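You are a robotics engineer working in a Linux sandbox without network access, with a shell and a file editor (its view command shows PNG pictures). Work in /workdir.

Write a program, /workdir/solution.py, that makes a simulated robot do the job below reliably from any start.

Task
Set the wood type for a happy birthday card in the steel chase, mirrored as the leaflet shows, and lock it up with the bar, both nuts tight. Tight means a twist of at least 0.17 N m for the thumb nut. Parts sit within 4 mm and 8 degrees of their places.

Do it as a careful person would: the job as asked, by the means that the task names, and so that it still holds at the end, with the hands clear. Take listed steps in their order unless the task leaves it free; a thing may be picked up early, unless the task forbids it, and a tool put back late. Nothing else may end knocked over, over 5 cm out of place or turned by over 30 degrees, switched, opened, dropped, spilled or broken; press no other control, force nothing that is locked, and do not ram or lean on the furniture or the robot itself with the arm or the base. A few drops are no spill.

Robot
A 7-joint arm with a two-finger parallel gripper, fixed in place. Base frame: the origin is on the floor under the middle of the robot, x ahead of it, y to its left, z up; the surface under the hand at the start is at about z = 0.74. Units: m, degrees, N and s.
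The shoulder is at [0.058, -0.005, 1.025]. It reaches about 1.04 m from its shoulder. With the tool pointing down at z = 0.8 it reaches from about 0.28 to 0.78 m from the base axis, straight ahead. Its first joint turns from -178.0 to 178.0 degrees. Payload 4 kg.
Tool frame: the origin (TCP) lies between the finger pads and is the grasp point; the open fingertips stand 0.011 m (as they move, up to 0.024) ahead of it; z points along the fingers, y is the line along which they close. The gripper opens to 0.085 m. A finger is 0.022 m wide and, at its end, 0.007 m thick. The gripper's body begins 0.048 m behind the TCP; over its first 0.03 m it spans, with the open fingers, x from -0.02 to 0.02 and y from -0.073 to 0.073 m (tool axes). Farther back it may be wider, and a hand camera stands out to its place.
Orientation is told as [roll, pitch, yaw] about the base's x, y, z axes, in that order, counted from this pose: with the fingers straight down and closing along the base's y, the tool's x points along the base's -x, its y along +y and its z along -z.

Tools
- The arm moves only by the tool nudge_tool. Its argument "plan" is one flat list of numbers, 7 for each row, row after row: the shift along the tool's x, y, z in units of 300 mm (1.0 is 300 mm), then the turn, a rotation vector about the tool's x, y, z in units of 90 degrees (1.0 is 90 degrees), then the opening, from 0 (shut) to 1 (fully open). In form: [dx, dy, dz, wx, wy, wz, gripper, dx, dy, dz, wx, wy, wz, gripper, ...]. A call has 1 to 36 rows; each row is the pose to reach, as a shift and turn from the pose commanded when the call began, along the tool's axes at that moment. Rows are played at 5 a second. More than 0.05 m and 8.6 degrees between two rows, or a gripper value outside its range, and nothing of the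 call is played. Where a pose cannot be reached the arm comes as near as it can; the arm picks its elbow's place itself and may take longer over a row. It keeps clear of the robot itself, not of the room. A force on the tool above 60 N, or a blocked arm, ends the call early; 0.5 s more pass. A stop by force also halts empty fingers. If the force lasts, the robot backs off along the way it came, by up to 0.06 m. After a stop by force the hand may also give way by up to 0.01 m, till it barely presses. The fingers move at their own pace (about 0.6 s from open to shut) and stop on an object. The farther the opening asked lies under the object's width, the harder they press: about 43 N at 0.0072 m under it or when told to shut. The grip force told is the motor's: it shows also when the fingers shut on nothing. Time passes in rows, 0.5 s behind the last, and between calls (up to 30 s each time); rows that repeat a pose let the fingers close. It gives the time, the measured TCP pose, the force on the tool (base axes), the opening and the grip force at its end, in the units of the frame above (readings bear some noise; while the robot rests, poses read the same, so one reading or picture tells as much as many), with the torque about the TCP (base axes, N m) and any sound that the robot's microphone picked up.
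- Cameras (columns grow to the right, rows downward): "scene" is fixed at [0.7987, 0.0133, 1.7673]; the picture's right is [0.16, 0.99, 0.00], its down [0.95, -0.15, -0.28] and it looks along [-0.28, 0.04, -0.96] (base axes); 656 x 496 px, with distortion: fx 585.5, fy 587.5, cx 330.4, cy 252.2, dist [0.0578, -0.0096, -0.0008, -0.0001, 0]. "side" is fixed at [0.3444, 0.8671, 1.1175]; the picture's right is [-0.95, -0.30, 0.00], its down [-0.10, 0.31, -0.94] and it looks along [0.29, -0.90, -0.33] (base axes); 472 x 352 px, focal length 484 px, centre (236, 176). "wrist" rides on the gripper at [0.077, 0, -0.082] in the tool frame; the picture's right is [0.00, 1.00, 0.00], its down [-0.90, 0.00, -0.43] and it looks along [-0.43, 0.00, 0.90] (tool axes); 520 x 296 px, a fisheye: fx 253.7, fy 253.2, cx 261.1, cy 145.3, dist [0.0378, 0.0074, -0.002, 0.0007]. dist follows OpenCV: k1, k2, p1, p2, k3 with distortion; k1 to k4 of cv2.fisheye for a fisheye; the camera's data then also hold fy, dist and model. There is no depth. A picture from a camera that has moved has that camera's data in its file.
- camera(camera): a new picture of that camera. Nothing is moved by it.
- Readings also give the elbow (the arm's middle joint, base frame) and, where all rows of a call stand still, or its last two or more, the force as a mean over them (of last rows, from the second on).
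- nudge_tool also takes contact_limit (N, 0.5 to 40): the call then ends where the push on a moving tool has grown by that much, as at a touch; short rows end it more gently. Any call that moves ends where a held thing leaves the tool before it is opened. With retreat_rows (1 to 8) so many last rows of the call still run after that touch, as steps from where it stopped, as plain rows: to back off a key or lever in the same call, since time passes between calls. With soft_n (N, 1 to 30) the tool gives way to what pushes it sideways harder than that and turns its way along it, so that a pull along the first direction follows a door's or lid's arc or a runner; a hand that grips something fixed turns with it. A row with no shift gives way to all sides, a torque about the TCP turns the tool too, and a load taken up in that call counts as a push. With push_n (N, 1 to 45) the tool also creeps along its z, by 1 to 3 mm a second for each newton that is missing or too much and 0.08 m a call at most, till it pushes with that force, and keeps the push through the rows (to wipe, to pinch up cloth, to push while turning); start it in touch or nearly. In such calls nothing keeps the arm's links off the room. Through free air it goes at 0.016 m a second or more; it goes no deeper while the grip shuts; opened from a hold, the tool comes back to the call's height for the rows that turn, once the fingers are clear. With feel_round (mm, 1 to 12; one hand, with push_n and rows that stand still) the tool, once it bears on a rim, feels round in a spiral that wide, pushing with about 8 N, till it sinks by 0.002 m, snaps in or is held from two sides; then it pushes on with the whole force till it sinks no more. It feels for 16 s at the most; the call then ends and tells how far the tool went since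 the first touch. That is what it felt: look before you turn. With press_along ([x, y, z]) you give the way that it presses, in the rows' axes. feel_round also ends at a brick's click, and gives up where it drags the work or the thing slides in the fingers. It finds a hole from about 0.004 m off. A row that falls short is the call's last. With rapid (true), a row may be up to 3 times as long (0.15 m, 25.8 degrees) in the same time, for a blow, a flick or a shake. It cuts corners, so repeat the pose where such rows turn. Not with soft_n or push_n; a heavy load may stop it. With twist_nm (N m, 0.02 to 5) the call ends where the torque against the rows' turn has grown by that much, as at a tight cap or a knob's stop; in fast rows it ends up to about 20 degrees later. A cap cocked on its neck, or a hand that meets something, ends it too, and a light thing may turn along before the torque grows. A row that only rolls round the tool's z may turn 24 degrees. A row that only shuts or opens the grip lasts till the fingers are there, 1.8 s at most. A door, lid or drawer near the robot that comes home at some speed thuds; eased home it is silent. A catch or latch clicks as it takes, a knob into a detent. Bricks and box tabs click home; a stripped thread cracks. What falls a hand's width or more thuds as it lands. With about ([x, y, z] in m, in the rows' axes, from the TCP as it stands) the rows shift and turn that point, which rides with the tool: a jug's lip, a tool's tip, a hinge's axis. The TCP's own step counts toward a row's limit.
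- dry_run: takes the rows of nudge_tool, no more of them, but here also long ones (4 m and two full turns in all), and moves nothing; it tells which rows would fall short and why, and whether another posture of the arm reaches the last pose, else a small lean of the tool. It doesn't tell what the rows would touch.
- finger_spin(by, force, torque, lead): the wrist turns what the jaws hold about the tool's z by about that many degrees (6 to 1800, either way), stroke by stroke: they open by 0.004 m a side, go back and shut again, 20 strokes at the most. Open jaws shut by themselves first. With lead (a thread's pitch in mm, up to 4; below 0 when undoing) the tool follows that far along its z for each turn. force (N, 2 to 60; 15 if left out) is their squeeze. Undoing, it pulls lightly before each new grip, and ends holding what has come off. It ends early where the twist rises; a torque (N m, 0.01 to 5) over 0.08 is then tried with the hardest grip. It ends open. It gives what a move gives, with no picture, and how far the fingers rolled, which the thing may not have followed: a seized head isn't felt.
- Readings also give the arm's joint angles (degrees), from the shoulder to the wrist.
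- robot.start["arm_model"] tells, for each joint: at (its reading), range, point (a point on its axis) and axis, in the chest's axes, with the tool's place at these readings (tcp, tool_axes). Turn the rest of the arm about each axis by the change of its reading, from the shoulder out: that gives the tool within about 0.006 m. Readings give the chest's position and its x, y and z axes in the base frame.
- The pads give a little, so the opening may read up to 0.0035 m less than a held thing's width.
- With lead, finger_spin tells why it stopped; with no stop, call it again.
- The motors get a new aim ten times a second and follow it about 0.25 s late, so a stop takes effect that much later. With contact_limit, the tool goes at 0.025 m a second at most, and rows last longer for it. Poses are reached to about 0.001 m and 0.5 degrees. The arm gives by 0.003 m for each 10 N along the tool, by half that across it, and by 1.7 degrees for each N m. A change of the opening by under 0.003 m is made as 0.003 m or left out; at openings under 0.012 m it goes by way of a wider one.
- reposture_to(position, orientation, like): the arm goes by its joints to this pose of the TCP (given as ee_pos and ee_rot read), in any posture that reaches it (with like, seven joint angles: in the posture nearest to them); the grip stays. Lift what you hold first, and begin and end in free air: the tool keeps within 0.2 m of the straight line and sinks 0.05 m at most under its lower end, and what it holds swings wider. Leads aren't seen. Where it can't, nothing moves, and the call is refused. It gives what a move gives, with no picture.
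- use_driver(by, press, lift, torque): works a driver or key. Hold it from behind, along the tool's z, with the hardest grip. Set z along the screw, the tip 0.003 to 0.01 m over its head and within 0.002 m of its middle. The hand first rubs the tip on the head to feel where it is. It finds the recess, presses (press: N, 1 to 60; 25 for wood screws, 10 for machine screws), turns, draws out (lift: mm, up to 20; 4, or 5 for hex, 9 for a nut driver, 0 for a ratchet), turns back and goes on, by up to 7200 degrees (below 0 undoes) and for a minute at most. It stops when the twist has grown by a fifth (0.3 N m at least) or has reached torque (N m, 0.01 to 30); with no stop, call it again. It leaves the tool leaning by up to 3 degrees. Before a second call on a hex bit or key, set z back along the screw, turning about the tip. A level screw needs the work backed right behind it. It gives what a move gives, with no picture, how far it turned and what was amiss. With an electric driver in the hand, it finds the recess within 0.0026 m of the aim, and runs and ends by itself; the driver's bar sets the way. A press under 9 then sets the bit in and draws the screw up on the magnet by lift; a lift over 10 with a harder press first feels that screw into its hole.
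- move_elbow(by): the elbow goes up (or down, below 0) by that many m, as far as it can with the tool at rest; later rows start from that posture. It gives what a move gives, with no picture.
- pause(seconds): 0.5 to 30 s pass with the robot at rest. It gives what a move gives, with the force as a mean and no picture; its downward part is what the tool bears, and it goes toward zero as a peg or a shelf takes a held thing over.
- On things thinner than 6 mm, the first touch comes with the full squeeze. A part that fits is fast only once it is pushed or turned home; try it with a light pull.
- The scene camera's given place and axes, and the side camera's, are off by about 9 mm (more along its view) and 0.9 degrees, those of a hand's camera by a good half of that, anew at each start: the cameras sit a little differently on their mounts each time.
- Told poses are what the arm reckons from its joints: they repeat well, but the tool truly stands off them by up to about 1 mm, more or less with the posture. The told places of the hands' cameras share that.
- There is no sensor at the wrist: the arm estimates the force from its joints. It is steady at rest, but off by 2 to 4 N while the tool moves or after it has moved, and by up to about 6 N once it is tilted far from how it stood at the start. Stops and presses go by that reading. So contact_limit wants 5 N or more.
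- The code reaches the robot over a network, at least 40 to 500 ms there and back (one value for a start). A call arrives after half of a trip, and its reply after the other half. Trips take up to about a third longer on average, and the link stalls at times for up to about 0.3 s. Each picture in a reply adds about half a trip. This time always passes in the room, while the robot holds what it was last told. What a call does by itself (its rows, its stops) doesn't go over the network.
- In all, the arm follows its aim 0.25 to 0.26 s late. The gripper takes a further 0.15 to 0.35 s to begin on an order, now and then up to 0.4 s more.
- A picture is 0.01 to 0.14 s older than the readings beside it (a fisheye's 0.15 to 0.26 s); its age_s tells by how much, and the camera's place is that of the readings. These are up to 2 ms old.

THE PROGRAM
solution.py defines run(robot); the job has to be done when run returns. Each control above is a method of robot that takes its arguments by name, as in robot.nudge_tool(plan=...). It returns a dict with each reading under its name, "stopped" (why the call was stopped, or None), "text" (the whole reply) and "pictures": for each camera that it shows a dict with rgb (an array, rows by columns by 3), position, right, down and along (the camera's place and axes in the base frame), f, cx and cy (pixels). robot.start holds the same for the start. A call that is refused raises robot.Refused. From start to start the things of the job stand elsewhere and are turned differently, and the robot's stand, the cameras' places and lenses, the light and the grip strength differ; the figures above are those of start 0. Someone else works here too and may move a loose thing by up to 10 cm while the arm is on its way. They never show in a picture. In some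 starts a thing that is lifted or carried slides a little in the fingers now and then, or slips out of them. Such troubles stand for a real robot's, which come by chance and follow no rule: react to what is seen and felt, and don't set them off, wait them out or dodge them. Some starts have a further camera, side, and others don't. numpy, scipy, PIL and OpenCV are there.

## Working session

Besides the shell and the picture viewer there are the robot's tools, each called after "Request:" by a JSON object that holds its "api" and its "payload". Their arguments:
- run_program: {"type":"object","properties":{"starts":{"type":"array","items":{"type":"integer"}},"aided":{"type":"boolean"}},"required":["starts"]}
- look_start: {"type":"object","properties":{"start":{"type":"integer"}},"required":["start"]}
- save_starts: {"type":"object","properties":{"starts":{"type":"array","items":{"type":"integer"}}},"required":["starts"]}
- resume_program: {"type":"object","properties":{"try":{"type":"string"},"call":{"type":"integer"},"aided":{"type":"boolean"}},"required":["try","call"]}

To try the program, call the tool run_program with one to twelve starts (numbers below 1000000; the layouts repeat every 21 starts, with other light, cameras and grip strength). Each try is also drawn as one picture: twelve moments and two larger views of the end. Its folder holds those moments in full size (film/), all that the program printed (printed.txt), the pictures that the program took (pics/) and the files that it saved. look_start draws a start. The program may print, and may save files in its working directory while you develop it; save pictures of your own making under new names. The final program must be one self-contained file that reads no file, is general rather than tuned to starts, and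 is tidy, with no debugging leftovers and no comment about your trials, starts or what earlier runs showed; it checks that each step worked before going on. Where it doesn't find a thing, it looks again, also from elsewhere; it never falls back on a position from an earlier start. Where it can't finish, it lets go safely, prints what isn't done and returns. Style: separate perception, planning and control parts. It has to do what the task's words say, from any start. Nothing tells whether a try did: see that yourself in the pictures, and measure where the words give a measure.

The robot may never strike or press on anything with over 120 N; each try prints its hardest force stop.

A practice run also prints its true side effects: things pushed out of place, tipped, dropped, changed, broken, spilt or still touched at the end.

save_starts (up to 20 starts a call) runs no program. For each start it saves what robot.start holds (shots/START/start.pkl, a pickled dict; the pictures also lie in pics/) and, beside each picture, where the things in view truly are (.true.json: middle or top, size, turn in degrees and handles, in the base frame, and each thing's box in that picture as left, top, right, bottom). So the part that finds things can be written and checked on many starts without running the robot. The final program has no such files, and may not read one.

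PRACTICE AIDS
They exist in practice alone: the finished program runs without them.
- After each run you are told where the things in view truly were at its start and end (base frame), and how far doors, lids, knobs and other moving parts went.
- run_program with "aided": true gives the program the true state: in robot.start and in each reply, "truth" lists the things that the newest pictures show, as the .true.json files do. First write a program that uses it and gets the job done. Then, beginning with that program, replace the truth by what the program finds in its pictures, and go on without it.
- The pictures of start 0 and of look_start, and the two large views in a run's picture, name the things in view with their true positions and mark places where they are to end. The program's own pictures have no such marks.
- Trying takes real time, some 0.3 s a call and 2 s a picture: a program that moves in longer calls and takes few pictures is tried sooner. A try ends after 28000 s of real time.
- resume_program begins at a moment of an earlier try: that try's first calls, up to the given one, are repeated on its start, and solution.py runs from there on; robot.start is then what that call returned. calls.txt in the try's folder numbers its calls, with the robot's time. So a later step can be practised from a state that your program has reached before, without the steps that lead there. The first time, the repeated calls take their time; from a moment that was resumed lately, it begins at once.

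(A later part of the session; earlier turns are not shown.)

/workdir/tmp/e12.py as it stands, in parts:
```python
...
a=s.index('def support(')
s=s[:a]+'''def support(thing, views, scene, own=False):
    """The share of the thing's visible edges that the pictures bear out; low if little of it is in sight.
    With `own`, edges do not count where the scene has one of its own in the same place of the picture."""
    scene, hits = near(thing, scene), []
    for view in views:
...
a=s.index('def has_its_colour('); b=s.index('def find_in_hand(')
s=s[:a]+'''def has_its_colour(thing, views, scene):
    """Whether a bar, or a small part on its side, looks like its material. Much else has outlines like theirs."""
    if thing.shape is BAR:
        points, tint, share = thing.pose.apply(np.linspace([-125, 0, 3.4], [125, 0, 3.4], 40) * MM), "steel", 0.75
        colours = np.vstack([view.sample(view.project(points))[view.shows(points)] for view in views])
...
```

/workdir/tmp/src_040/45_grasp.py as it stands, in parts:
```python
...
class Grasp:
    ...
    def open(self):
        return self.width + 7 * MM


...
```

View /workdir/runs/041_start20028/film.png

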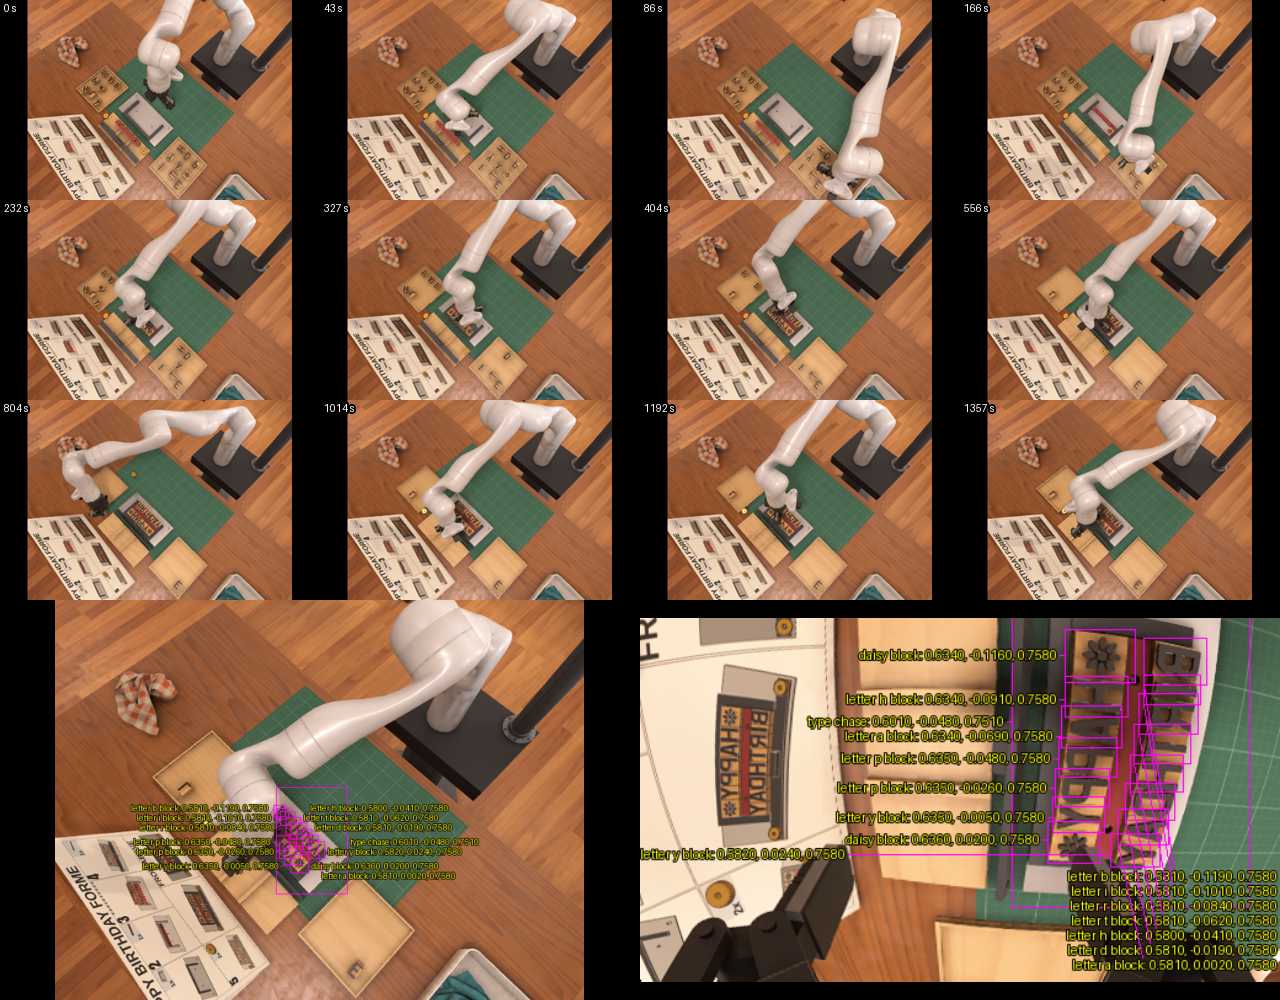

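```bash
cd /workdir && ls runs/041_start20028 && ls runs/041_start20028/pics | wc -l && head -c 600 runs/041_start20028/calls.txt && cat tmp/dev.py && cat tmp/harness.py tmp/trace.py
```

```text
calls.txt
film
film.png
pics
printed.txt
solution.py
432
1 1.4 s nudge_tool
2 10.3 s reposture_to
3 11.6 s nudge_tool
4 11.8 s camera
5 14.5 s nudge_tool
6 14.6 s camera
7 17.0 s nudge_tool
8 17.1 s camera
9 19.7 s nudge_tool
10 19.8 s camera
11 22.1 s nudge_tool
12 22.3 s camera
13 24.8 s nudge_tool
14 25.0 s camera
15 27.3 s nudge_tool
16 27.5 s camera
17 36.5 s nudge_tool
18 36.7 s camera
19 39.6 s nudge_tool
20 39.8 s camera
21 42.9 s nudge_tool
22 43.1 s camera
23 46.0 s nudge_tool
24 46.2 s camera
25 48.8 s nudge_tool
26 48.9 s camera
27 51.9 s nudge_tool
28 52.0 s camera
29 55.2 s nudge_tool
30 56.8 s move_elbow
31 56.9 s camera
32 59.9 s nudimport glob,pickle,sys,time
for f in sorted(glob.glob('/workdir/src/*.py')): exec(compile(open(f).read(),f,'exec'))
np.set_printoptions(precision=2,suppress=True,linewidth=200)
def handof(r): return Pose(r['ee_pos'],Rotation.from_euler('xyz',r['ee_rot'],degrees=True).as_matrix()@FINGERS_DOWN)
def mkview(r,m,cam):
    h=handof(m); return View(r['pictures']['wrist'],h,cam,[Thing(Shape('hand',fill=finger_boxes(m['opening'])+PALM_BOXES),h)])
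def drawv(v,things,S=2,scene=()):
    im=cv2.resize(v.rgb[:,:,::-1].astype(np.uint8),None,fx=S,fy=S,interpolation=cv2.INTER_CUBIC)
    for t in things:
        P=t.edges_toward(v.eye.p)[0]; P=P[v.shows(P,[x for x in scene if x is not t])]
        for u in v.project(P): cv2.circle(im,tuple(np.round(((u+0.5)*S-0.5)*16).astype(int)),12,(255,255,0),-1,cv2.LINE_AA,4)
    return im
def mont(ims,n,name='/workdir/tmp/a.png'):
    ims=list(ims); ims+=[ims[0]*0]*(-len(ims)%n); cv2.imwrite(name,np.vstack([np.hstack(ims[i:i+n]) for i in range(0,len(ims),n)]))
def parfit(make,par,pose,views,spans=(6,4,3,2,1.5),free=(0,1,5)):
    par=np.array(par,float)
    for span in spans:
        th=Thing(make(*par),pose); rows=[]
        D=[]
        for k in range(len(par)):
            s2=make(*(par+1e-3*np.eye(len(par))[k]))
            from scipy.spatial import cKDTree
            d,i=cKDTree(s2.points).query(th.shape.points); D.append(np.where(d[:,None]<1e-5,(s2.points[i]-th.shape.points)/1e-3,0)@pose.R.T)
        for v in views:
            seen=v.shows(pose.apply(th.shape.points),[th])
            p,o,g,c=match_edges(th,v,[],span)
            rows.append((np.c_[np.c_[g,np.cross(p-pose.p,g)][:,free],np.array([(d[seen]*g).sum(1) for d in D]).T],o,c))
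        n=len(free)+len(par); st=robust_solve(*map(np.concatenate,zip(*rows)),np.diag([1.]*len(free)+[0.05]*len(par)),np.zeros(n),max(.35,span/5))
        s6=np.zeros(6); s6[list(free)]=st[:len(free)]; pose=pose.moved(s6); par=par+st[len(free):]
    th=Thing(make(*par),pose); print(par,pose.p*1e3,round(pose.yaw/DEG,2),round(support(th,views,[]),2)); return th
def tri(obs,x0=(0.6,0,0.8)):
    from scipy.optimize import least_squares
    r=least_squares(lambda X:np.concatenate([v.project(X)-u for v,u in obs]),x0); return r.x*1e3,r.fun
def onz(v,u,z):
    from scipy.optimize import least_squares
    return least_squares(lambda X:v.project(np.r_[X,z])-u,v.eye.p[:2]+0.01).x*1e3
def loadlog(d):
    log=pickle.load(open(f'/workdir/runs/{d}/log.pkl','rb'))
    return log
def unpack(r):
    r=dict(r); r['pictures']={k:dict(v,rgb=cv2.imdecode(v['rgb'],1)) for k,v in r.get('pictures',{}).items()}; return r
def logviews(log,cam):
    V=[];m=None
    for i,(name,kw,r) in enumerate(log):
        if name=='camera': v=mkview(unpack(r),m,cam); v.truth=r.get('truth',[]); v.call=i; V.append(v)
        elif 'ee_pos' in r: m=r
    return V
class EndOfLog(BaseException): pass
class Replay:
    class Refused(Exception): pass
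    def __init__(s,log,upto=10**9): s.log=log; s.i=0; s.start=unpack(log[0][2]); s.upto=upto; s.warned=False
    def __getattr__(s,name):
        def call(**kw):
            s.i+=1
            if s.i>=min(len(s.log),s.upto): raise EndOfLog
            n,k,r=s.log[s.i]
            if n!=name: print('diverged at',s.i,n,name); raise EndOfLog
            if 'refused' in r: raise s.Refused(r['refused'])
            return unpack(r)
        return call
def truthname(t): return {'daisy':'*','chase':'chase'}.get(t['name'].split()[0] if 'daisy' in t['name'] else t['name'].split()[-1], t['name'].split()[1].upper())
def compare(things,V):
    T={(t['name'],tuple(t['centre'])):t for v in V for t in v.truth}.values(); out=[];used=set()
    for t in T:
        if 'chase' in t['name']: continue
        c=[x for x in things if isinstance(x.shape,Block) and np.linalg.norm(x.middle-t['centre'])<0.008]
        if not c: out.append('MISS '+truthname(t)); continue
        x=c[0]; used.add(id(x)); e=(x.middle-t['centre'])/MM; dy=wrap(x.pose.yaw-t['yaw']*DEG)/DEG
        if x.shape.reversible or t['tilt']: dy=(dy+90)%180-90
        if x.shape.name!=truthname(t) or abs(e).max()>1.3 or abs(dy)>1.5: out.append('%s~%s %s %.1f'%(truthname(t),x.shape.name,e.round(1),dy))
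    return out,[x.shape.name for x in things if isinstance(x.shape,Block) and id(x) not in used]
SH={s.name:s for s in [*BLOCKS.values(),CHASE,TRAY,BOARD,BAR,SPACER,NUT,LEAFLET]}
def state(s):
    th,p,R,g,tb=pickle.load(open(f'/workdir/tmp/state{s}.pkl','rb')); cam=Camera(); cam.mount=Pose(p,R); cam.gain=g; b=Bench(); b.table=tb
    b.things=[Thing(SH[n],Pose(p,R)) for n,p,R in th]; return cam,b,logviews(loadlog(f'011_start{s}'),cam)
def crop(v,X,things=(),half=32,S=4):
    u=v.project(np.array(X,float)); im=drawv(v,things,S); im=cv2.copyMakeBorder(im,*[400]*4,cv2.BORDER_CONSTANT); c=np.clip((u*S+400).astype(int),200,[im.shape[1]-200,im.shape[0]-200])
    return im[c[1]-half*S:c[1]+half*S,c[0]-half*S:c[0]+half*S]
def bestviews(V,X,n):
    X=np.array(X,float); return sorted([v for v in V if v.shows(X[None])[0]],key=lambda v:np.linalg.norm(v.eye.p-X))[:n]
def resume(d,call):
    s=pickle.load(open(f'/workdir/runs/{d}/states.pkl','rb'))[call]; cam=Camera(); cam.mount=Pose(*s['mount']); cam.gain=s['gain']; b=Bench(); b.table=s['table']; b.mat=s['mat']
    b.things=[Thing(SH[n],Pose(p,R)) for n,p,R in s['things']]; return cam,b,logviews(loadlog(d),cam)


import pickle, traceback, time
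class Recorder:
    def __init__(s, robot): s.r=robot; s.start=robot.start; s.Refused=robot.Refused; s.log=[('start',{},s.pack(robot.start))]
    def pack(s, r):
        r=dict(r); r['pictures']={k:dict(v,rgb=cv2.imencode('.png',v['rgb'])[1]) for k,v in r.get('pictures',{}).items() if k=='wrist'}; return r
    def __getattr__(s, name):
        def call(**kw):
            if len(s.log)>globals().get('MAXCALLS',1700): print('CALL CAP'); raise SystemExit
            try: r=getattr(s.r,name)(**kw)
            except s.Refused as e: s.log.append((name,kw,{'refused':str(e)})); raise
            s.log.append((name,kw,s.pack(r))); return r
        return call
_run=run
def run(robot):
    global REC
    REC=rec=Recorder(robot)
    try: _run(rec)
    except SystemExit: pass
    except Exception: print(traceback.format_exc()[-700:])
    finally: pickle.dump(rec.log,open('log.pkl','wb')); pickle.dump(STATES,open('states.pkl','wb'))


TRACE=open('trace.txt','w')
def say(*a): print(*a,file=TRACE,flush=True)
def r1(v): return ' '.join('%.1f'%x for x in np.ravel(v))
def stp(a,b): return r1(a.step_to(b)/np.repeat([MM,DEG],3))
def wrapm(cls,name,after):
    f=getattr(cls,name)
    def g(self,*a,**k):
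        r=f(self,*a,**k); after(self,r,*a,**k); return r
    setattr(cls,name,g)
CUR={}
def ncall(arm): return arm.robot.__dict__.get('i',len(arm.robot.log)-1)+globals().get('CALL0',0)
_fill=Job.fill
def fill(self,slot,*a,**k):
    CUR['job']=self; CUR['slot']=slot; say('== #%d t%.0f'%(ncall(self.arm),self.arm.reply['time_s']),slot.name)
    save_state(self)
    try: return _fill(self,slot,*a,**k)
    except Trouble as e: say('  !! TROUBLE #%d'%ncall(self.arm),e); print('#%d'%ncall(self.arm),slot.name,'trouble:',str(e)[:60]); raise
Job.fill=fill
def inslot(pose):
    j=CUR['job']; s=CUR['slot'].pose.inv()@j.bench.chase.pose.inv()@pose
    if abs(s.yaw)>np.pi/2: s=s@Pose.flat((0,0,0),np.pi)
    return stp(Pose(),s)
def _mv(self,r,*g,**k):
    if r or ('contact_limit' in k and self.load and 'job' in CUR and CUR['job'].bench.in_chase(Thing(self.load.shape,self.pose@self.load.pose)) and self.pose.p[2]<0.80): say('   #%d'%ncall(self),'move',('STOP '+r[:45]) if r else '', 'at',inslot(self.pose@self.load.pose) if self.load and 'job' in CUR else r1(self.pose.p*1e3),'F',r1(np.array(self.reply['wrist_force'])@CUR['job'].bench.chase.pose.R) if 'job' in CUR else '')
wrapm(Arm,'move',_mv)
def _pk(self,r,part,grasp):
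    say('   #%d'%ncall(self.arm),'picked at',r1(part.middle*1e3),'side',part.side,'slant %.0f'%(part.slant/DEG),'w %.1f open %.1f'%(grasp.width*1e3,self.arm.opening*1e3),'grasp',r1(grasp.hand.p*1e3),'tilt %.0f'%(grasp.hand.tilt/DEG),'j',r1(self.arm.reply['joint angles']))
wrapm(Setter,'pick',_pk)
_fih=find_in_hand
def find_in_hand(load,view):
    t=_fih(load,view); say('   in hand:',(stp(load.pose,t.pose),'%.2f'%support(Thing(t.shape,view.hand@t.pose),[view],[])) if t else None); return t
_conf=Bench.confirm
def confirm(self,t,views):
    p=t.pose; r=_conf(self,t,views)
    if 'job' in CUR and (not r or not CUR.get('review')): say('   confirm',t.shape.name,r,'%.2f'%evidence(t,views_of(t,views),self.things),'moved',stp(p,t.pose),('slot '+inslot(t.pose)) if self.in_chase(t) else '')
    return r
Bench.confirm=confirm
_fc=Bench.follow_chase
def follow_chase(self,views):
    p=self.chase.pose; r=_fc(self,views); say('   chase',r,'%.2f'%support(self.chase,views,self.things),stp(p,self.chase.pose)); return r
Bench.follow_chase=follow_chase
wrapm(Scout,'get_bearings',lambda s,r:say('known',' '.join(t.shape.name for t in s.bench.things),'| missing',[k.name for k in s.missing()],'table %.1f'%(s.bench.table*1e3)))

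STATES={}
def save_state(j):
    b,a=j.bench,j.arm
    STATES[ncall(a)]=dict(things=[(t.shape.name,t.pose.p,t.pose.R) for t in b.things],table=b.table,mat=b.mat,mount=(a.camera.mount.p,a.camera.mount.R),gain=a.camera.gain,aim=(a.aim.p,a.aim.R),asked=a.asked)
def load_state(self):
    import base64
    s=pickle.loads(base64.b64decode(RESUME)); b,a=self.bench,self.arm
    SH={x.name:x for x in [*BLOCKS.values(),CHASE,TRAY,BOARD,BAR,SPACER,NUT,LEAFLET]}
    b.things=[Thing(SH[n],Pose(p,R)) for n,p,R in s['things']]; b.table=s['table']; b.mat=s['mat']; a.camera.mount=Pose(*s['mount']); a.camera.gain=s['gain']; a.aim=Pose(*s['aim']); a.asked=s['asked']
    Scout.get_bearings=_gb
_gb=Scout.get_bearings
if 'RESUME' in globals(): Scout.get_bearings=load_state

_rv=Bench.review
def review(self,*a):
    CUR['review']=1; before=list(self.things); _rv(self,*a); CUR['review']=0
    if len(before)>len(self.things): say('   review dropped',[t.shape.name for t in before if t not in self.things])
Bench.review=review
_ad=Bench._adopt
def adopt(b,found,*a,**k):
    n=len(b.things); d=_ad(b,found,*a,**k); r=b.things[n:]
    if r and 'job' in CUR or any(t.side for t in r) or any(b.is_free(t) for t in d): say('   adopt',[(t.shape.name,t.side,'%.0f'%(t.slant/DEG),r1(t.middle*1e3)) for t in r][:3],['%.2f'%e for e,_ in ranked(found)][:6],'doubt',[t.shape.name for t in d if b.is_free(t)])
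    return d
Bench._adopt=adopt
wrapm(Bench,'suspects',lambda b,r,sh,*a:r and say('   suspects',sh.name,[(t.side,r1(t.middle*1e3)) for t in r]))
wrapm(Bench,'reread',lambda b,r,t,v:r or say('   reread ->',t.shape.name))
wrapm(Bench,'gauge',lambda b,r,nut,seat,v:say('   #%d gauge'%ncall(CUR['job'].arm),r,r1(seat.local(nut.pose.p)/MM),'%.2f'%support(nut,[v],[])))
_ft=Setter.feel_for_twist
def feel(self,*a):
    n=len(self.arm.robot.log); r=_ft(self,*a); L=self.arm.robot.log[n:]
    say('   twist felt',r[0],'turned %.0f'%(r[1]/DEG),'drops',' '.join('%.2f'%(p[2]['moment'][2]-x[2]['moment'][2]) for p,x in zip(L,L[1:]) if x[1]['plan'][-1]>0),'grip',L[0][2]['gripper_force']); return r
Setter.feel_for_twist=feel
_rec=Job.recover
def recover(self,afresh):
    say('  recover #%d'%ncall(self.arm),'afresh' if afresh else '')
    try: _rec(self,afresh)
    except Trouble as e: say('  !! TROUBLE in recovery #%d'%ncall(self.arm),e); print('#%d recovery trouble:'%ncall(self.arm),str(e)[:60]); raise
    say('   missing',[k.name for k in self.scout.missing()])
Job.recover=recover
wrapm(Setter,'shift',lambda s,r,part,g,goal:print('#%d staged'%ncall(s.arm),part.shape.name))

#wrapm(Arm,'feel_way_down',lambda a,r:say('   #%d felt way down'%ncall(a),inslot(a.pose@a.load.pose),a.reply['text'][-200:].replace('\n',' | ')))
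_pr=Bench.identify
def identify(self,sus,shapes,views):
    n=len(self.things); _pr(self,sus,shapes,views); r=self.things[n:]; say('   examined',sus.shape.name,r1(sus.middle*1e3),len(views),'->',[(t.shape.name,t.side) for t in r]); return r
Bench.identify=identify

_le=Arm.lift_elbow
def le(self):
    r,p=self.reply,self.pose; _le(self)
    if r is not self.reply: say('   elbow',r1(np.array(r['elbow'])*1e3),'->',r1(np.array(self.reply['elbow'])*1e3),stp(p,self.pose),self.reply['text'].split('\n')[-1][:90])
Arm.lift_elbow=le

def tb(cls,name):
    f=getattr(cls,name)
    def g(*a,**k):
        try: return f(*a,**k)
        except Trouble: raise
        except Exception:
            import traceback; say(traceback.format_exc()); print('BUG',traceback.format_exc()[-300:]); raise
    setattr(cls,name,g)
tb(Job,'fill'); tb(Job,'recover'); tb(Scout,'inspect')
```

```bash
cd /workdir && ls runs/041_start20028/pics | tail -50 | tr '\n' ' '; ls runs/041_start20028/film; awk '$2>380 && $2<640' runs/041_start20028/calls.txt | tr '\n' ';' | cut -c1-2500; cat runs/041_start20028/pics/$(ls runs/041_start20028/pics | grep json | tail -1)
```

```text
603_wrist.json 603_wrist.png 605_wrist.json 605_wrist.png 607_wrist.json 607_wrist.png 609_wrist.json 609_wrist.png 611_wrist.json 611_wrist.png 613_wrist.json 613_wrist.png 615_wrist.json 615_wrist.png 617_wrist.json 617_wrist.png 619_wrist.json 619_wrist.png 621_wrist.json 621_wrist.png 623_wrist.json 623_wrist.png 626_wrist.json 626_wrist.png 628_wrist.json 628_wrist.png 630_wrist.json 630_wrist.png 632_wrist.json 632_wrist.png 634_wrist.json 634_wrist.png 636_wrist.json 636_wrist.png 638_wrist.json 638_wrist.png 640_wrist.json 640_wrist.png 643_wrist.json 643_wrist.png 645_wrist.json 645_wrist.png 647_wrist.json 647_wrist.png 650_wrist.json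 650_wrist.png 652_wrist.json 652_wrist.png 654_wrist.json 654_wrist.png 00_0s.png
01_43s.png
02_86s.png
03_166s.png
04_232s.png
05_327s.png
06_404s.png
07_556s.png
08_804s.png
09_1014s.png
10_1192s.png
11_1357s.png
209 380.2 s nudge_tool;210 381.5 s nudge_tool;211 383.1 s nudge_tool;212 384.8 s nudge_tool;213 385.0 s camera;214 390.6 s nudge_tool;215 390.7 s camera;216 393.1 s nudge_tool;217 394.8 s nudge_tool;218 396.4 s nudge_tool;219 402.0 s nudge_tool;220 402.1 s camera;221 403.6 s nudge_tool;222 405.0 s nudge_tool;223 407.4 s nudge_tool;224 408.8 s nudge_tool;225 410.3 s nudge_tool;226 411.9 s nudge_tool;227 412.1 s camera;228 417.4 s nudge_tool;229 417.5 s camera;230 419.8 s nudge_tool;231 421.5 s nudge_tool;232 423.2 s nudge_tool;233 426.9 s nudge_tool;234 427.0 s camera;235 428.4 s nudge_tool;236 429.8 s nudge_tool;237 432.3 s nudge_tool;238 433.6 s nudge_tool;239 435.4 s nudge_tool;240 437.1 s nudge_tool;241 437.3 s camera;242 440.6 s nudge_tool;243 440.7 s camera;244 443.1 s nudge_tool;245 444.7 s nudge_tool;246 446.4 s nudge_tool;247 448.7 s nudge_tool;248 448.8 s camera;249 450.2 s nudge_tool;250 451.7 s nudge_tool;251 454.1 s nudge_tool;252 455.4 s nudge_tool;253 457.1 s nudge_tool;254 458.7 s nudge_tool;255 458.9 s camera;256 465.5 s nudge_tool;257 466.9 s nudge_tool;258 468.5 s move_elbow;259 468.6 s camera;260 471.0 s nudge_tool;261 472.8 s nudge_tool;262 474.6 s nudge_tool;263 477.5 s nudge_tool;264 477.7 s camera;265 479.2 s nudge_tool;266 480.8 s nudge_tool;267 483.2 s nudge_tool;268 484.4 s nudge_tool;269 486.1 s nudge_tool;270 487.8 s nudge_tool;271 487.9 s camera;272 494.0 s nudge_tool;273 495.5 s nudge_tool;274 495.6 s camera;275 498.1 s nudge_tool;276 499.8 s nudge_tool;277 501.5 s nudge_tool;278 504.4 s nudge_tool;279 504.5 s camera;280 505.9 s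 nudge_tool;281 507.4 s nudge_tool;282 509.8 s nudge_tool;283 511.1 s nudge_tool;284 512.5 s nudge_tool;285 514.2 s nudge_tool;286 514.3 s camera;287 516.5 s nudge_tool;288 516.6 s camera;289 518.6 s nudge_tool;290 518.8 s camera;291 520.7 s nudge_tool;292 520.9 s camera;293 527.8 s nudge_tool;294 528.0 s camera;295 530.5 s nudge_tool;296 532.6 s nudge_tool;297 534.3 s nudge_tool;298 536.0 s nudge_tool;299 537.3 s nudge_tool;300 538.5 s nudge_tool;301 540.2 s nudge_tool;302 540.4 s camera;303 542.1 s nudge_tool;304 542.2 s camera;305 544.0 s nudge_tool;306 544.1 s camera;307 555.9 s nudge_tool;308 556.0 s camera;309 557.9 s nudge_tool;310 558.1 s camera;311 561.7 s nudge_tool;312 561.8 s camera;313 565.4 s nudge_tool;314 565.6 s camera;315 570.0 s nudge_tool;316 570.1 s camera;317 599.4 s nudge_tool;318 599.6 s camera;319 601.5 s nudge_tool;320 601.7 s camera;321 603.6 s nudge_tool;322 603.8 s camera;32
{"position": [0.6896, -0.1118, 0.9655], "right": [-0.9903, 0.0127, -0.1384], "down": [-0.0464, 0.9083, 0.4157], "along": [0.131, 0.4181, -0.8989], "f": 253.7, "cx": 261.1, "cy": 145.3, "fy": 253.2, "dist": [0.0378, 0.0074, -0.002, 0.0007], "model": "fisheye", "age_s": 0.246}
```

```bash
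cd /workdir && cat src/35_bench.py
```

```text
# =============================================================================
# Perception: what stands where
# =============================================================================

RESTING = (4, 4, 0.1, 0.1, 0.1, 10)
LEANING = (4, 4, 5, 6, 6, 10)
TUMBLING = (4, 4, 4, 10, 10, 10)
SLIDING = (3, 3, 0.1, 0.03, 0.03, 2)
ON_STUD = (0.4, 0.4, 3, 1, 1, 0.1)
NARROW, MIDDLING, BROAD, WIDE = (3, 2, 1.5), (4, 2.5, 1.5), (7, 4, 2.5, 1.5), (12, 8, 5, 3, 2, 1.5)
WAYS = np.array([(1, 0, 0), (-1, 0, 0), (0, 1, 0), (0, -1, 0)])
FIXTURES = (LEAFLET, CHASE, TRAY, BOARD)
LONG_PARTS = (BAR, SPACER)


def ranked(scored):
    """Pairs of a score and a thing, the highest score first."""
    return sorted(scored, key=lambda entry: -entry[0])


def best(scored):
    return ranked(scored)[0]


class Bench:
    """The things on the table, as they were last seen. Those in `fast` are held in the chase and move only with it."""

    def __init__(self, table=TABLE):
        self.table = table
        self.things, self.fast = [], []
        self.mat = np.zeros((0, 3))

    def all(self, *shapes):
        return [thing for thing in self.things if thing.shape in shapes]

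    @property
    def chase(self):
        return self.all(CHASE)[0]

    def extent(self):
        """The middle and half the size of the part of the table where the work lies."""
        places = np.array([thing.pose.p[:2] for thing in self.all(CHASE, TRAY, BOARD)])
        return (places.min(0) + places.max(0)) / 2, np.ptp(places, axis=0) / 2 + 0.17

    def beyond_work(self, points):
        """How far points lie outside the area that the chase, the trays, the board and the mat span."""
        corners = np.vstack([self.mat, *(t.pose.apply(t.shape.corners) for t in self.all(CHASE, TRAY, BOARD))])
        sides = ConvexHull(corners[:, :2]).equations
        return (points[:, :2] @ sides[:, :2].T + sides[:, 2]).max(1)

    def floor(self, places):
        """The height of the table, or of the trays, board, chase and bar on it, at these places."""
        heights = np.full(len(places), self.table)
        for thing in self.all(CHASE, TRAY, BOARD, BAR):
            q, (low, high) = thing.pose.local(places)[:, None, :2], thing.shape.broad.transpose(1, 0, 2)
            over = np.all((q > low[:, :2]) & (q < high[:, :2]), 2)
            heights = np.maximum(heights, np.where(over, thing.pose.p[2] + high[:, 2], 0).max(1))
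        return heights

    def restings(self, guess):
        """The ways in which a level thing about there would come to rest; on a step it leans, on the type it stays."""
        if guess.shape in FIXTURES:
            return [guess]
        if guess.foot > self.table + 0.02:
            points = guess.pose.apply(guess.shape.points)
            borne = any(other.distance(points).min() < 5 * MM for other in near(guess, self.things))
            return [guess] if borne or self.in_chase(guess) else []
        corners = guess.pose.apply(guess.shape.corners)
        top = np.r_[guess.middle[:2], corners[:, 2].max()]
        foot = np.unique(np.round(guess.pose.apply(guess.shape.points) - top, 4) * [1, 1, 0], axis=0)
        foot = np.vstack([foot, foot / 2])
        floors = [self.floor(top + shift + foot) for shift in [0, *(4 * MM * WAYS)]]
        leaning = [linprog(UP, -(foot + UP), -heights, bounds=[(-0.7, 0.7), (-0.7, 0.7), (None, None)]).x
                   if np.ptp(heights) else heights[0] * UP for heights in floors]
        planes = []
        for plane in [*leaning, floors[0].max() * UP]:
            if all(abs((foot + UP) @ (plane - other)).max() > 1.5 * MM for other in planes):
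                planes.append(plane)
        things = []
        for a, b, height in planes:
            lean = unit(np.array([b, -a, 0])) * np.arctan(np.hypot(a, b))
            origin = np.r_[top[:2], height + np.ptp(corners[:, 2])]
            things.append(Thing(guess.shape, Pose(origin, turn(lean)) @ guess.pose.shifted(-top)))
        return things

    def forget(self, thing):
        self.things = [other for other in self.things if other is not thing]

    def is_laid_out(self, thing):
        """Whether it lies upright on the board, as the spacer and the bar do before the work begins."""
        return thing.side == 0 and any(board.distance(thing.pose.p[None])[0] < 0.01 for board in self.all(BOARD))

    def is_free(self, thing):
        """Whether no known thing takes up its room."""
        inner = thing.pose.apply(thing.shape.middle + 0.55 * (thing.shape.points[::3] - thing.shape.middle))
        return all(np.mean(other.distance(inner) < 0) < 0.15 for other in near(thing, self.things, 0))

    def settle(self, guesses, views, instead_of=None, spans=(5, 3, 2, 1.5)):
        """The best fit near some guesses, with its evidence: as it rests, unless the pictures plainly say otherwise."""
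        if not guesses:
            return 0.0, None
        scene = [thing for thing in self.things if thing is not instead_of]
        fits = [fit(guess, views, scene, LEANING if guess.slant > DEG and len(views) > 1 else RESTING, spans)
                for guess in guesses]
        score, thing = best((evidence(thing, views, scene) - min(0.2 * thing.slant, 0.06), thing) for thing in fits)
        if len(views) > 1 and score < 0.62 and thing.shape not in FIXTURES:
            free = fit(thing, views, scene, LEANING, spans)
            if evidence(free, views, scene) > score + 0.12:
                return evidence(free, views, scene), free
        return score, thing

    def discover(self, shape, views, patch, count=1, floor=0.0):
        """Adds up to `count` things of a shape that show plainly about that high up, and returns the doubtful ones."""
        found = []
        sure = 0.55 if shape in FIXTURES else 1.4
        for side in range(len(shape.rests)):
            for outline, score, thing in self._sightings(shape, side, views, patch, floor, count + 4, 0.3):
                mistakable = not self.is_laid_out(thing) if shape in LONG_PARTS else side > 0
                found.append((min(outline + score, sure) if mistakable else outline + score, thing))
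        return self._adopt(found, count, sure, likely=0.95)

    def _sightings(self, shape, side, views, patch, floor, count, least):
        """Where a shape may rest on that side: how well the outline matches, the evidence, and the fitted thing."""
        for outline, guess in scan_outline(shape, side, self.table + floor, views, patch, self.all(LEAFLET), count):
            restings = [thing for thing in self.restings(guess) if self.is_free(thing)] if outline > least else []
            if restings:
                close = views_of(guess, views)
                score, thing = self.settle(restings, close)
                if has_its_colour(thing, close, self.things):
                    yield outline, score, thing

    def discover_type(self, views, patch, floor):
        """Adds the blocks whose inked faces show plainly, and returns the doubtful ones."""
        found = []
        for guesses in scan_glyphs(self.table + floor + Block.RELIEF * MM, views, patch, self.all(LEAFLET)):
            close = views_of(guesses[0], views)
            if self.is_free(guesses[0]) and is_inked_wood(guesses[0], close):
                restings = [thing for guess in guesses for thing in self.restings(guess)]
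                found.append(self.settle(restings, close, spans=(3, 2, 1.5)))
        return self._adopt(found, len(found), sure=0.7 if floor < 0.02 else 1, likely=0.55)

    def suspects(self, shape, views, patch, floor):
        """The places that look like this block lying on a side, the likeliest first."""
        found = [(outline / 2 + support(thing, views_of(thing, views), self.things, own=True), thing)
                 for side in (1, 3, 5)
                 for outline, _, thing in self._sightings(shape, side, views, patch, floor, 40, 0.33)]
        places = []
        for score, thing in ranked(found):
            if score > 0.58 and all(np.linalg.norm(thing.middle - other.middle) > 0.02 for other in places):
                places.append(thing)
        return places

    def identify(self, suspect, shapes, views):
        """Adds the part of one of these shapes that lies about there, if pictures from all round show one."""
        found = self._lying(suspect, views) if suspect.shape in LONG_PARTS else self._tumbled(suspect, shapes, views)
        self._adopt([found], 1, sure={BAR: 0.48, SPACER: 0.55}.get(suspect.shape, 0.46))

    def _lying(self, suspect, views):
        """The best fit of a long part about there, on any of its sides, with its evidence."""
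        def best_among(guesses):
            return self.settle([thing for guess in guesses for thing in self.restings(guess)], views, spans=MIDDLING)

        shape = suspect.shape
        found = best_among(suspect.relaid(shape, rest, k * 90 * DEG) for rest in shape.rests for k in range(4))
        along = nudged(found[1] or suspect, np.outer(range(-12, 13, 4), WAYS[0]))
        return best([found, best_among(shifted.relaid(shape, rest) for rest in shape.rests for shifted in along)])

    def _tumbled(self, suspect, shapes, views):
        """The best fit of a nut or of type about there, however it has come to lie, with its evidence."""
        scene, patch = self.things, Patch(suspect.middle[:2], 0.018, 2 * MM)
        places = np.vstack([patch.at(self.table + z * MM).reshape(-1, 3) for z in range(5, 48, 2)])
        places = places[np.min([thing.distance(places) for thing in scene], 0) > 4 * MM]
        bodies = [fit(guess, views, scene, TUMBLING) for body in {BODIES[shape] for shape in shapes}
                  for guess in scan_attitudes(body, places, views, 30)]
        bodies = [body for body in bodies if body.foot > self.table - 3 * MM and self.is_free(body)]
        if not bodies:
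            return 0.0, None
        score, body = best((support(body, views, scene, own=True), body) for body in bodies)
        fits = [fit(guess, views, scene, TUMBLING, NARROW) for shape in shapes for guess in fillings(body, shape)]
        part = best((evidence(thing, views, scene, by_letter=False), thing) for thing in fits)[1]
        return score * has_its_colour(part, views, scene), part

    def discover_mat(self, views):
        """Notes places well within the open part of the cutting mat."""
        patch = Patch((0.6, 0), (0.3, 0.6), 0.005)
        green = patch.merge(views, self.table, self.all(LEAFLET), lambda colours: tint_of(colours, "mat")[..., None])
        inner = ndimage.distance_transform_edt(cv2.blur(green, (3, 3)) > 0.5) * patch.cell > 0.03
        places = patch.at(self.table)[::3, ::3][inner[::3, ::3]]
        self.mat = places[np.linalg.norm(places - self.chase.pose.p, axis=1) < 0.3]

    def follow_chase(self, views):
        """Refits the chase, and moves what lies in it along. False if it is not seen about where it was.

        The bar's edges run close to the plate's, so the two are first sought together and cannot be mixed up.
        """
        seat = self.chase.pose.apply(np.array([0, STUD_Y, PLATE_TOP]) * MM)
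        bars = [bar for bar in self.all(BAR) if np.linalg.norm(bar.pose.p - seat) < 3 * MM]
        scene = [thing for thing in near(self.chase, self.things) if thing not in bars]

        def fitted(pose, spans):
            seen = fit(Thing(BARRED_CHASE if bars else CHASE, pose), views, scene, SLIDING, spans)
            return support(seen, views, scene), seen

        score, seen = best([fitted(self.chase.pose, spans) for spans in (NARROW, WIDE)])
        shifted = [fitted(seen.pose @ Pose(shift * MM), NARROW) for shift in [*3 * WAYS, *6 * WAYS[2:]]]
        score, seen = best([(score + 0.02, seen), *shifted])
        if score < (0.33 if bars else 0.4):
            return False
        self.move_chase(seen.pose)
        self.move_chase(fit(self.chase, views, self.things, SLIDING, (2, 1.5)).pose)
        return True

    def move_chase(self, pose):
        for thing in filter(self.in_chase, self.things):
            thing.pose = pose @ self.chase.pose.inv() @ thing.pose
        self.chase.pose = pose

    def over_chase(self, place):
        return np.all(abs(self.chase.pose.local(place)[:2]) < CHASE.high[:2])

    def in_chase(self, thing):
        return thing.shape not in FIXTURES and self.over_chase(thing.middle)

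    def confirm(self, thing, views):
        """Refits a known thing; False if the pictures do not show it about where it was."""
        views = views_of(thing, views)
        fits = [self.settle([thing], views, thing, spans) for spans in ((2, 1.5), (5, 3, 2, 1.5))]
        if max(score for score, _ in fits) < 0.7 or thing.shape in LONG_PARTS:
            fits.append(self.settle(nudged(thing, [*3 * WAYS, *6 * WAYS[:2]]), views, thing, MIDDLING))
        score, seen = best(fits)
        if thing.side and thing.shape in BODIES:  # its edges are faint, so only those that tell are counted
            score = support(seen, views, [other for other in self.things if other is not thing], own=True) + 0.1
        if score > (0.55 if isinstance(thing.shape, Block) and thing.side == 0 else 0.45):
            thing.pose = seen.pose
            return True
        return False

    def reread(self, block, view):
        """Whether a close look bears out a block's letter and which way round it stands; corrects them if not."""
        turns = np.arange(0, 360, 45 if block.shape.name == "*" else 180) * DEG
        rivals = [Thing(shape, block.pose @ Pose.flat((0, 0, 0), angle)) for shape in BLOCKS.values()
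                  if shape.width == block.shape.width for angle in turns[:len(turns) // (1 + shape.reversible)]]
        score, rival = self.settle(rivals, [view], block, (2, 1.5))
        if score < evidence(block, [view], self.things) + 0.05:
            return True
        block.shape, block.pose = rival.shape, rival.pose
        return False

    def gauge(self, nut, seat, view):
        """Refits a nut on a stud; False if it is not seen there."""
        fits = [fit(Thing(NUT, seat.shifted(z * MM * UP)), [view], [], ON_STUD, NARROW) for z in (0, 2, 4, 6)]
        score, seen = best((support(thing, [view], []), thing) for thing in fits)
        nut.pose = seen.pose
        return score > 0.45

    def review(self, views, centre, radius):
        """Refits the parts about a place, and drops those that should be in plain sight there and are not."""
        for thing in [t for t in self.things if t.shape not in FIXTURES and t not in self.fast]:
            if np.linalg.norm((thing.middle - centre)[:2]) < radius + thing.shape.radius:
                clear = [view for view in views_of(thing, views) if in_plain_sight(thing, view, self.things)]
                if clear and not self.confirm(thing, clear):
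                    self.forget(thing)

    def _adopt(self, found, count, sure, likely=np.inf):
        """Adds the best of the scored things, as far as they are sure; returns those that are only likely."""
        most = len(self.things) + count
        for score, thing in ranked(found):
            if score > sure and len(self.things) < most and self.is_free(thing):
                self.things.append(thing)
        return [thing for score, thing in ranked(found) if likely < score <= sure]


def nudged(thing, shifts):
    """The thing at places nearby, given in mm along and across it."""
    return [Thing(thing.shape, thing.pose.shifted(turn(thing.heading * UP) @ shift * MM)) for shift in shifts]


def fillings(body, shape):
    """The ways in which a part may lie in that plain body's place; a nut's is the one nearest to its rests."""
    if shape is NUT:
        z = body.pose.R[:, 2] * np.sign(body.pose.R[2, 2])
        x = unit(np.cross(UP, z))
        axes = [np.c_[x, np.cross(z, x), z]]
    else:
        axes = [body.pose.R @ turn([0, quarters * 90 * DEG, 0]) @ turn(halves * np.pi * UP)
                for quarters in range(4) for halves in range(2)]
    return [Thing(shape, Pose(body.middle - R @ [0, 0, body.shape.middle[2]], R)) for R in axes]


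def views_of(thing, views, count=4):
    """The few views that show the thing best."""
    points = thing.pose.apply(thing.shape.points[::4])
    sights = [view.eye.p - thing.middle for view in views]
    worth = np.array([view.shows(points).mean() * sight[2] / (sight @ sight) for view, sight in zip(views, sights)])
    return [views[i] for i in np.argsort(-worth)[:count] if worth[i] >= 0.3 * worth.max()]


def evidence(thing, views, scene, by_letter=True):
    """How well the pictures bear the thing out: 0.6 to 0.9 where it is there. Upright type counts by its letter."""
    edges = support(thing, views, scene)
    face = likeness(thing, views, scene) if isinstance(thing.shape, Block) else None
    if face is None:
        return edges
    return (edges + 2 * face) / 3 if thing.side == 0 and by_letter else edges + 0.15 * (face - 0.3)


def in_plain_sight(thing, view, scene):
    points = thing.edges_toward(view.eye.p)[0]
    return unit(view.eye.p - thing.middle)[2] > 0.65 and view.shows(points, near(thing, scene)).mean() > 0.6


def is_inked_wood(block, views):
    """Whether there is wood about the block's face, and no wood's colour where its ink should be."""
    window, pattern = glyph_pattern(block.shape, 0.0, MM)
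    colours = np.mean([view.sample(view.project(face_points(block))) for view in views], 0)
    inked = pattern[window > 0] < 0.7 * pattern.min()
    return (tint_of(colours[pattern[window > 0] > 0], "wood").mean() > 0.3
            and bareness(colours[inked]).mean() < 0.8 * bareness(colours[~inked]).mean())


def has_its_colour(thing, views, scene):
    """Whether the bar, a nut or type looks like its material. Much else has outlines like theirs."""
    if thing.shape is BAR:
        points = thing.pose.apply(np.linspace([-125, 0, 3.4], [125, 0, 3.4], 40) * MM)
        colours = np.vstack([view.sample(view.project(points))[view.shows(points)] for view in views])
        return np.sum(tint_of(colours, "grey") * ramp(colours[:, 1], 200, 150)) > 0.75 * len(colours)
    if thing.shape in BODIES:
        body = BODIES[thing.shape]
        points, tint = thing.pose.apply(0.7 * body.points + 0.3 * body.middle), "golden" if body is NUT else "wood"
        shares = [np.mean(tint_of(view.sample(view.project(points)), tint) * view.shows(points, near(thing, scene)))
                  for view in views]
        return max(shares) > (0.35 if body is NUT else 0.55)
    return True


def find_in_hand(load, view):
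    """The load as the picture shows it in the hand, where it may have slid; None if it is not seen."""
    fits = []
    for slid, swung, spans in [(0, 0, NARROW), (0, 0, BROAD), (3, 0, MIDDLING), (6, 0, MIDDLING),
                               (0, 10, BROAD), (0, -10, BROAD)]:
        guess = Thing(load.shape, view.hand @ load.pose.moved(np.array([0, 0, slid * MM, 0, swung * DEG, 0])))
        seen = fit(guess, [view], [], (0.7, 0.7, 0.7, 0.5, 1, 1), spans, view.hand.R)
        thing = Thing(load.shape, view.hand.inv() @ seen.pose)
        moved, swing = np.linalg.norm(thing.middle - load.middle) / MM, abs(load.pose.step_to(thing.pose)[4]) / DEG
        shown = max(evidence(seen, [view], []), support(seen, [view], []) - 0.2)
        fits.append((shown - 0.025 * moved - 0.008 * swing, thing))
    score, thing = best(fits)
    return thing if score > 0.3 else None
```

```bash
cd /workdir && python - <<'P'
import cv2,numpy as np,glob,re
d='runs/041_start20028/pics/'
fs=sorted(glob.glob(d+'*_wrist.png'),key=lambda f:int(re.findall(r'(\d+)_wrist',f)[0]))
print(len(fs),[int(re.findall(r'(\d+)_wrist',f)[0]) for f in fs][95:135])
P
grep -c camera runs/041_start20028/calls.txt; grep -n camera runs/041_start20028/calls.txt | awk -F: '{print NR": "$2}' | sed -n 88,125p | tr '\n' ';'
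```

```text
214 [381, 384, 386, 388, 390, 392, 394, 397, 402, 406, 408, 410, 412, 414, 416, 419, 421, 430, 432, 434, 436, 438, 442, 444, 446, 449, 451, 453, 455, 457, 459, 461, 463, 465, 467, 469, 471, 474, 476, 478]
213
88: 320 601.7 s camera;89: 322 603.8 s camera;90: 325 641.3 s camera;91: 331 653.2 s camera;92: 333 657.3 s camera;93: 335 661.9 s camera;94: 337 665.6 s camera;95: 339 669.4 s camera;96: 341 674.6 s camera;97: 343 676.5 s camera;98: 345 678.4 s camera;99: 347 689.3 s camera;100: 349 691.4 s camera;101: 351 693.3 s camera;102: 353 725.4 s camera;103: 358 736.0 s camera;104: 362 743.9 s camera;105: 364 747.0 s camera;106: 366 748.9 s camera;107: 368 750.8 s camera;108: 370 759.8 s camera;109: 372 761.7 s camera;110: 374 763.8 s camera;111: 376 796.6 s camera;112: 384 811.9 s camera;113: 386 816.0 s camera;114: 388 820.8 s camera;115: 390 824.5 s camera;116: 392 828.3 s camera;117: 396 840.1 s camera;118: 398 843.1 s camera;119: 400 845.6 s camera;120: 402 848.3 s camera;121: 404 850.8 s camera;122: 406 853.5 s camera;123: 408 856.0 s camera;124: 410 863.9 s camera;125: 412 867.0 s camera;
```

```bash
cd /workdir && cat > tmp/pm.py <<'P'
import cv2,numpy as np,glob,re,sys
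d='/workdir/runs/%s/'%sys.argv[1]
fs=sorted(glob.glob(d+'pics/*_wrist.png'),key=lambda f:int(re.findall(r'(\d+)_wrist',f)[0]))
calls=[0]+[int(l.split()[0]) for l in open(d+'calls.txt') if 'camera' in l]
want=[int(a) for a in sys.argv[2:]]
ims=[]
for c in want:
    k=int(np.argmin(abs(np.array(calls)-c))); im=cv2.imread(fs[k]); cv2.putText(im,str(calls[k]),(5,20),0,0.7,(0,255,255),2); ims.append(im)
ims+=[ims[0]*0]*(-len(ims)%3)
cv2.imwrite('/workdir/tmp/a.png',np.vstack([np.hstack(ims[i:i+3]) for i in range(0,len(ims),3)]))
P
python tmp/pm.py 041_start20028 294 302 304 308 310 312 314 316 325 353 358 376
```

```text
(no output)
```

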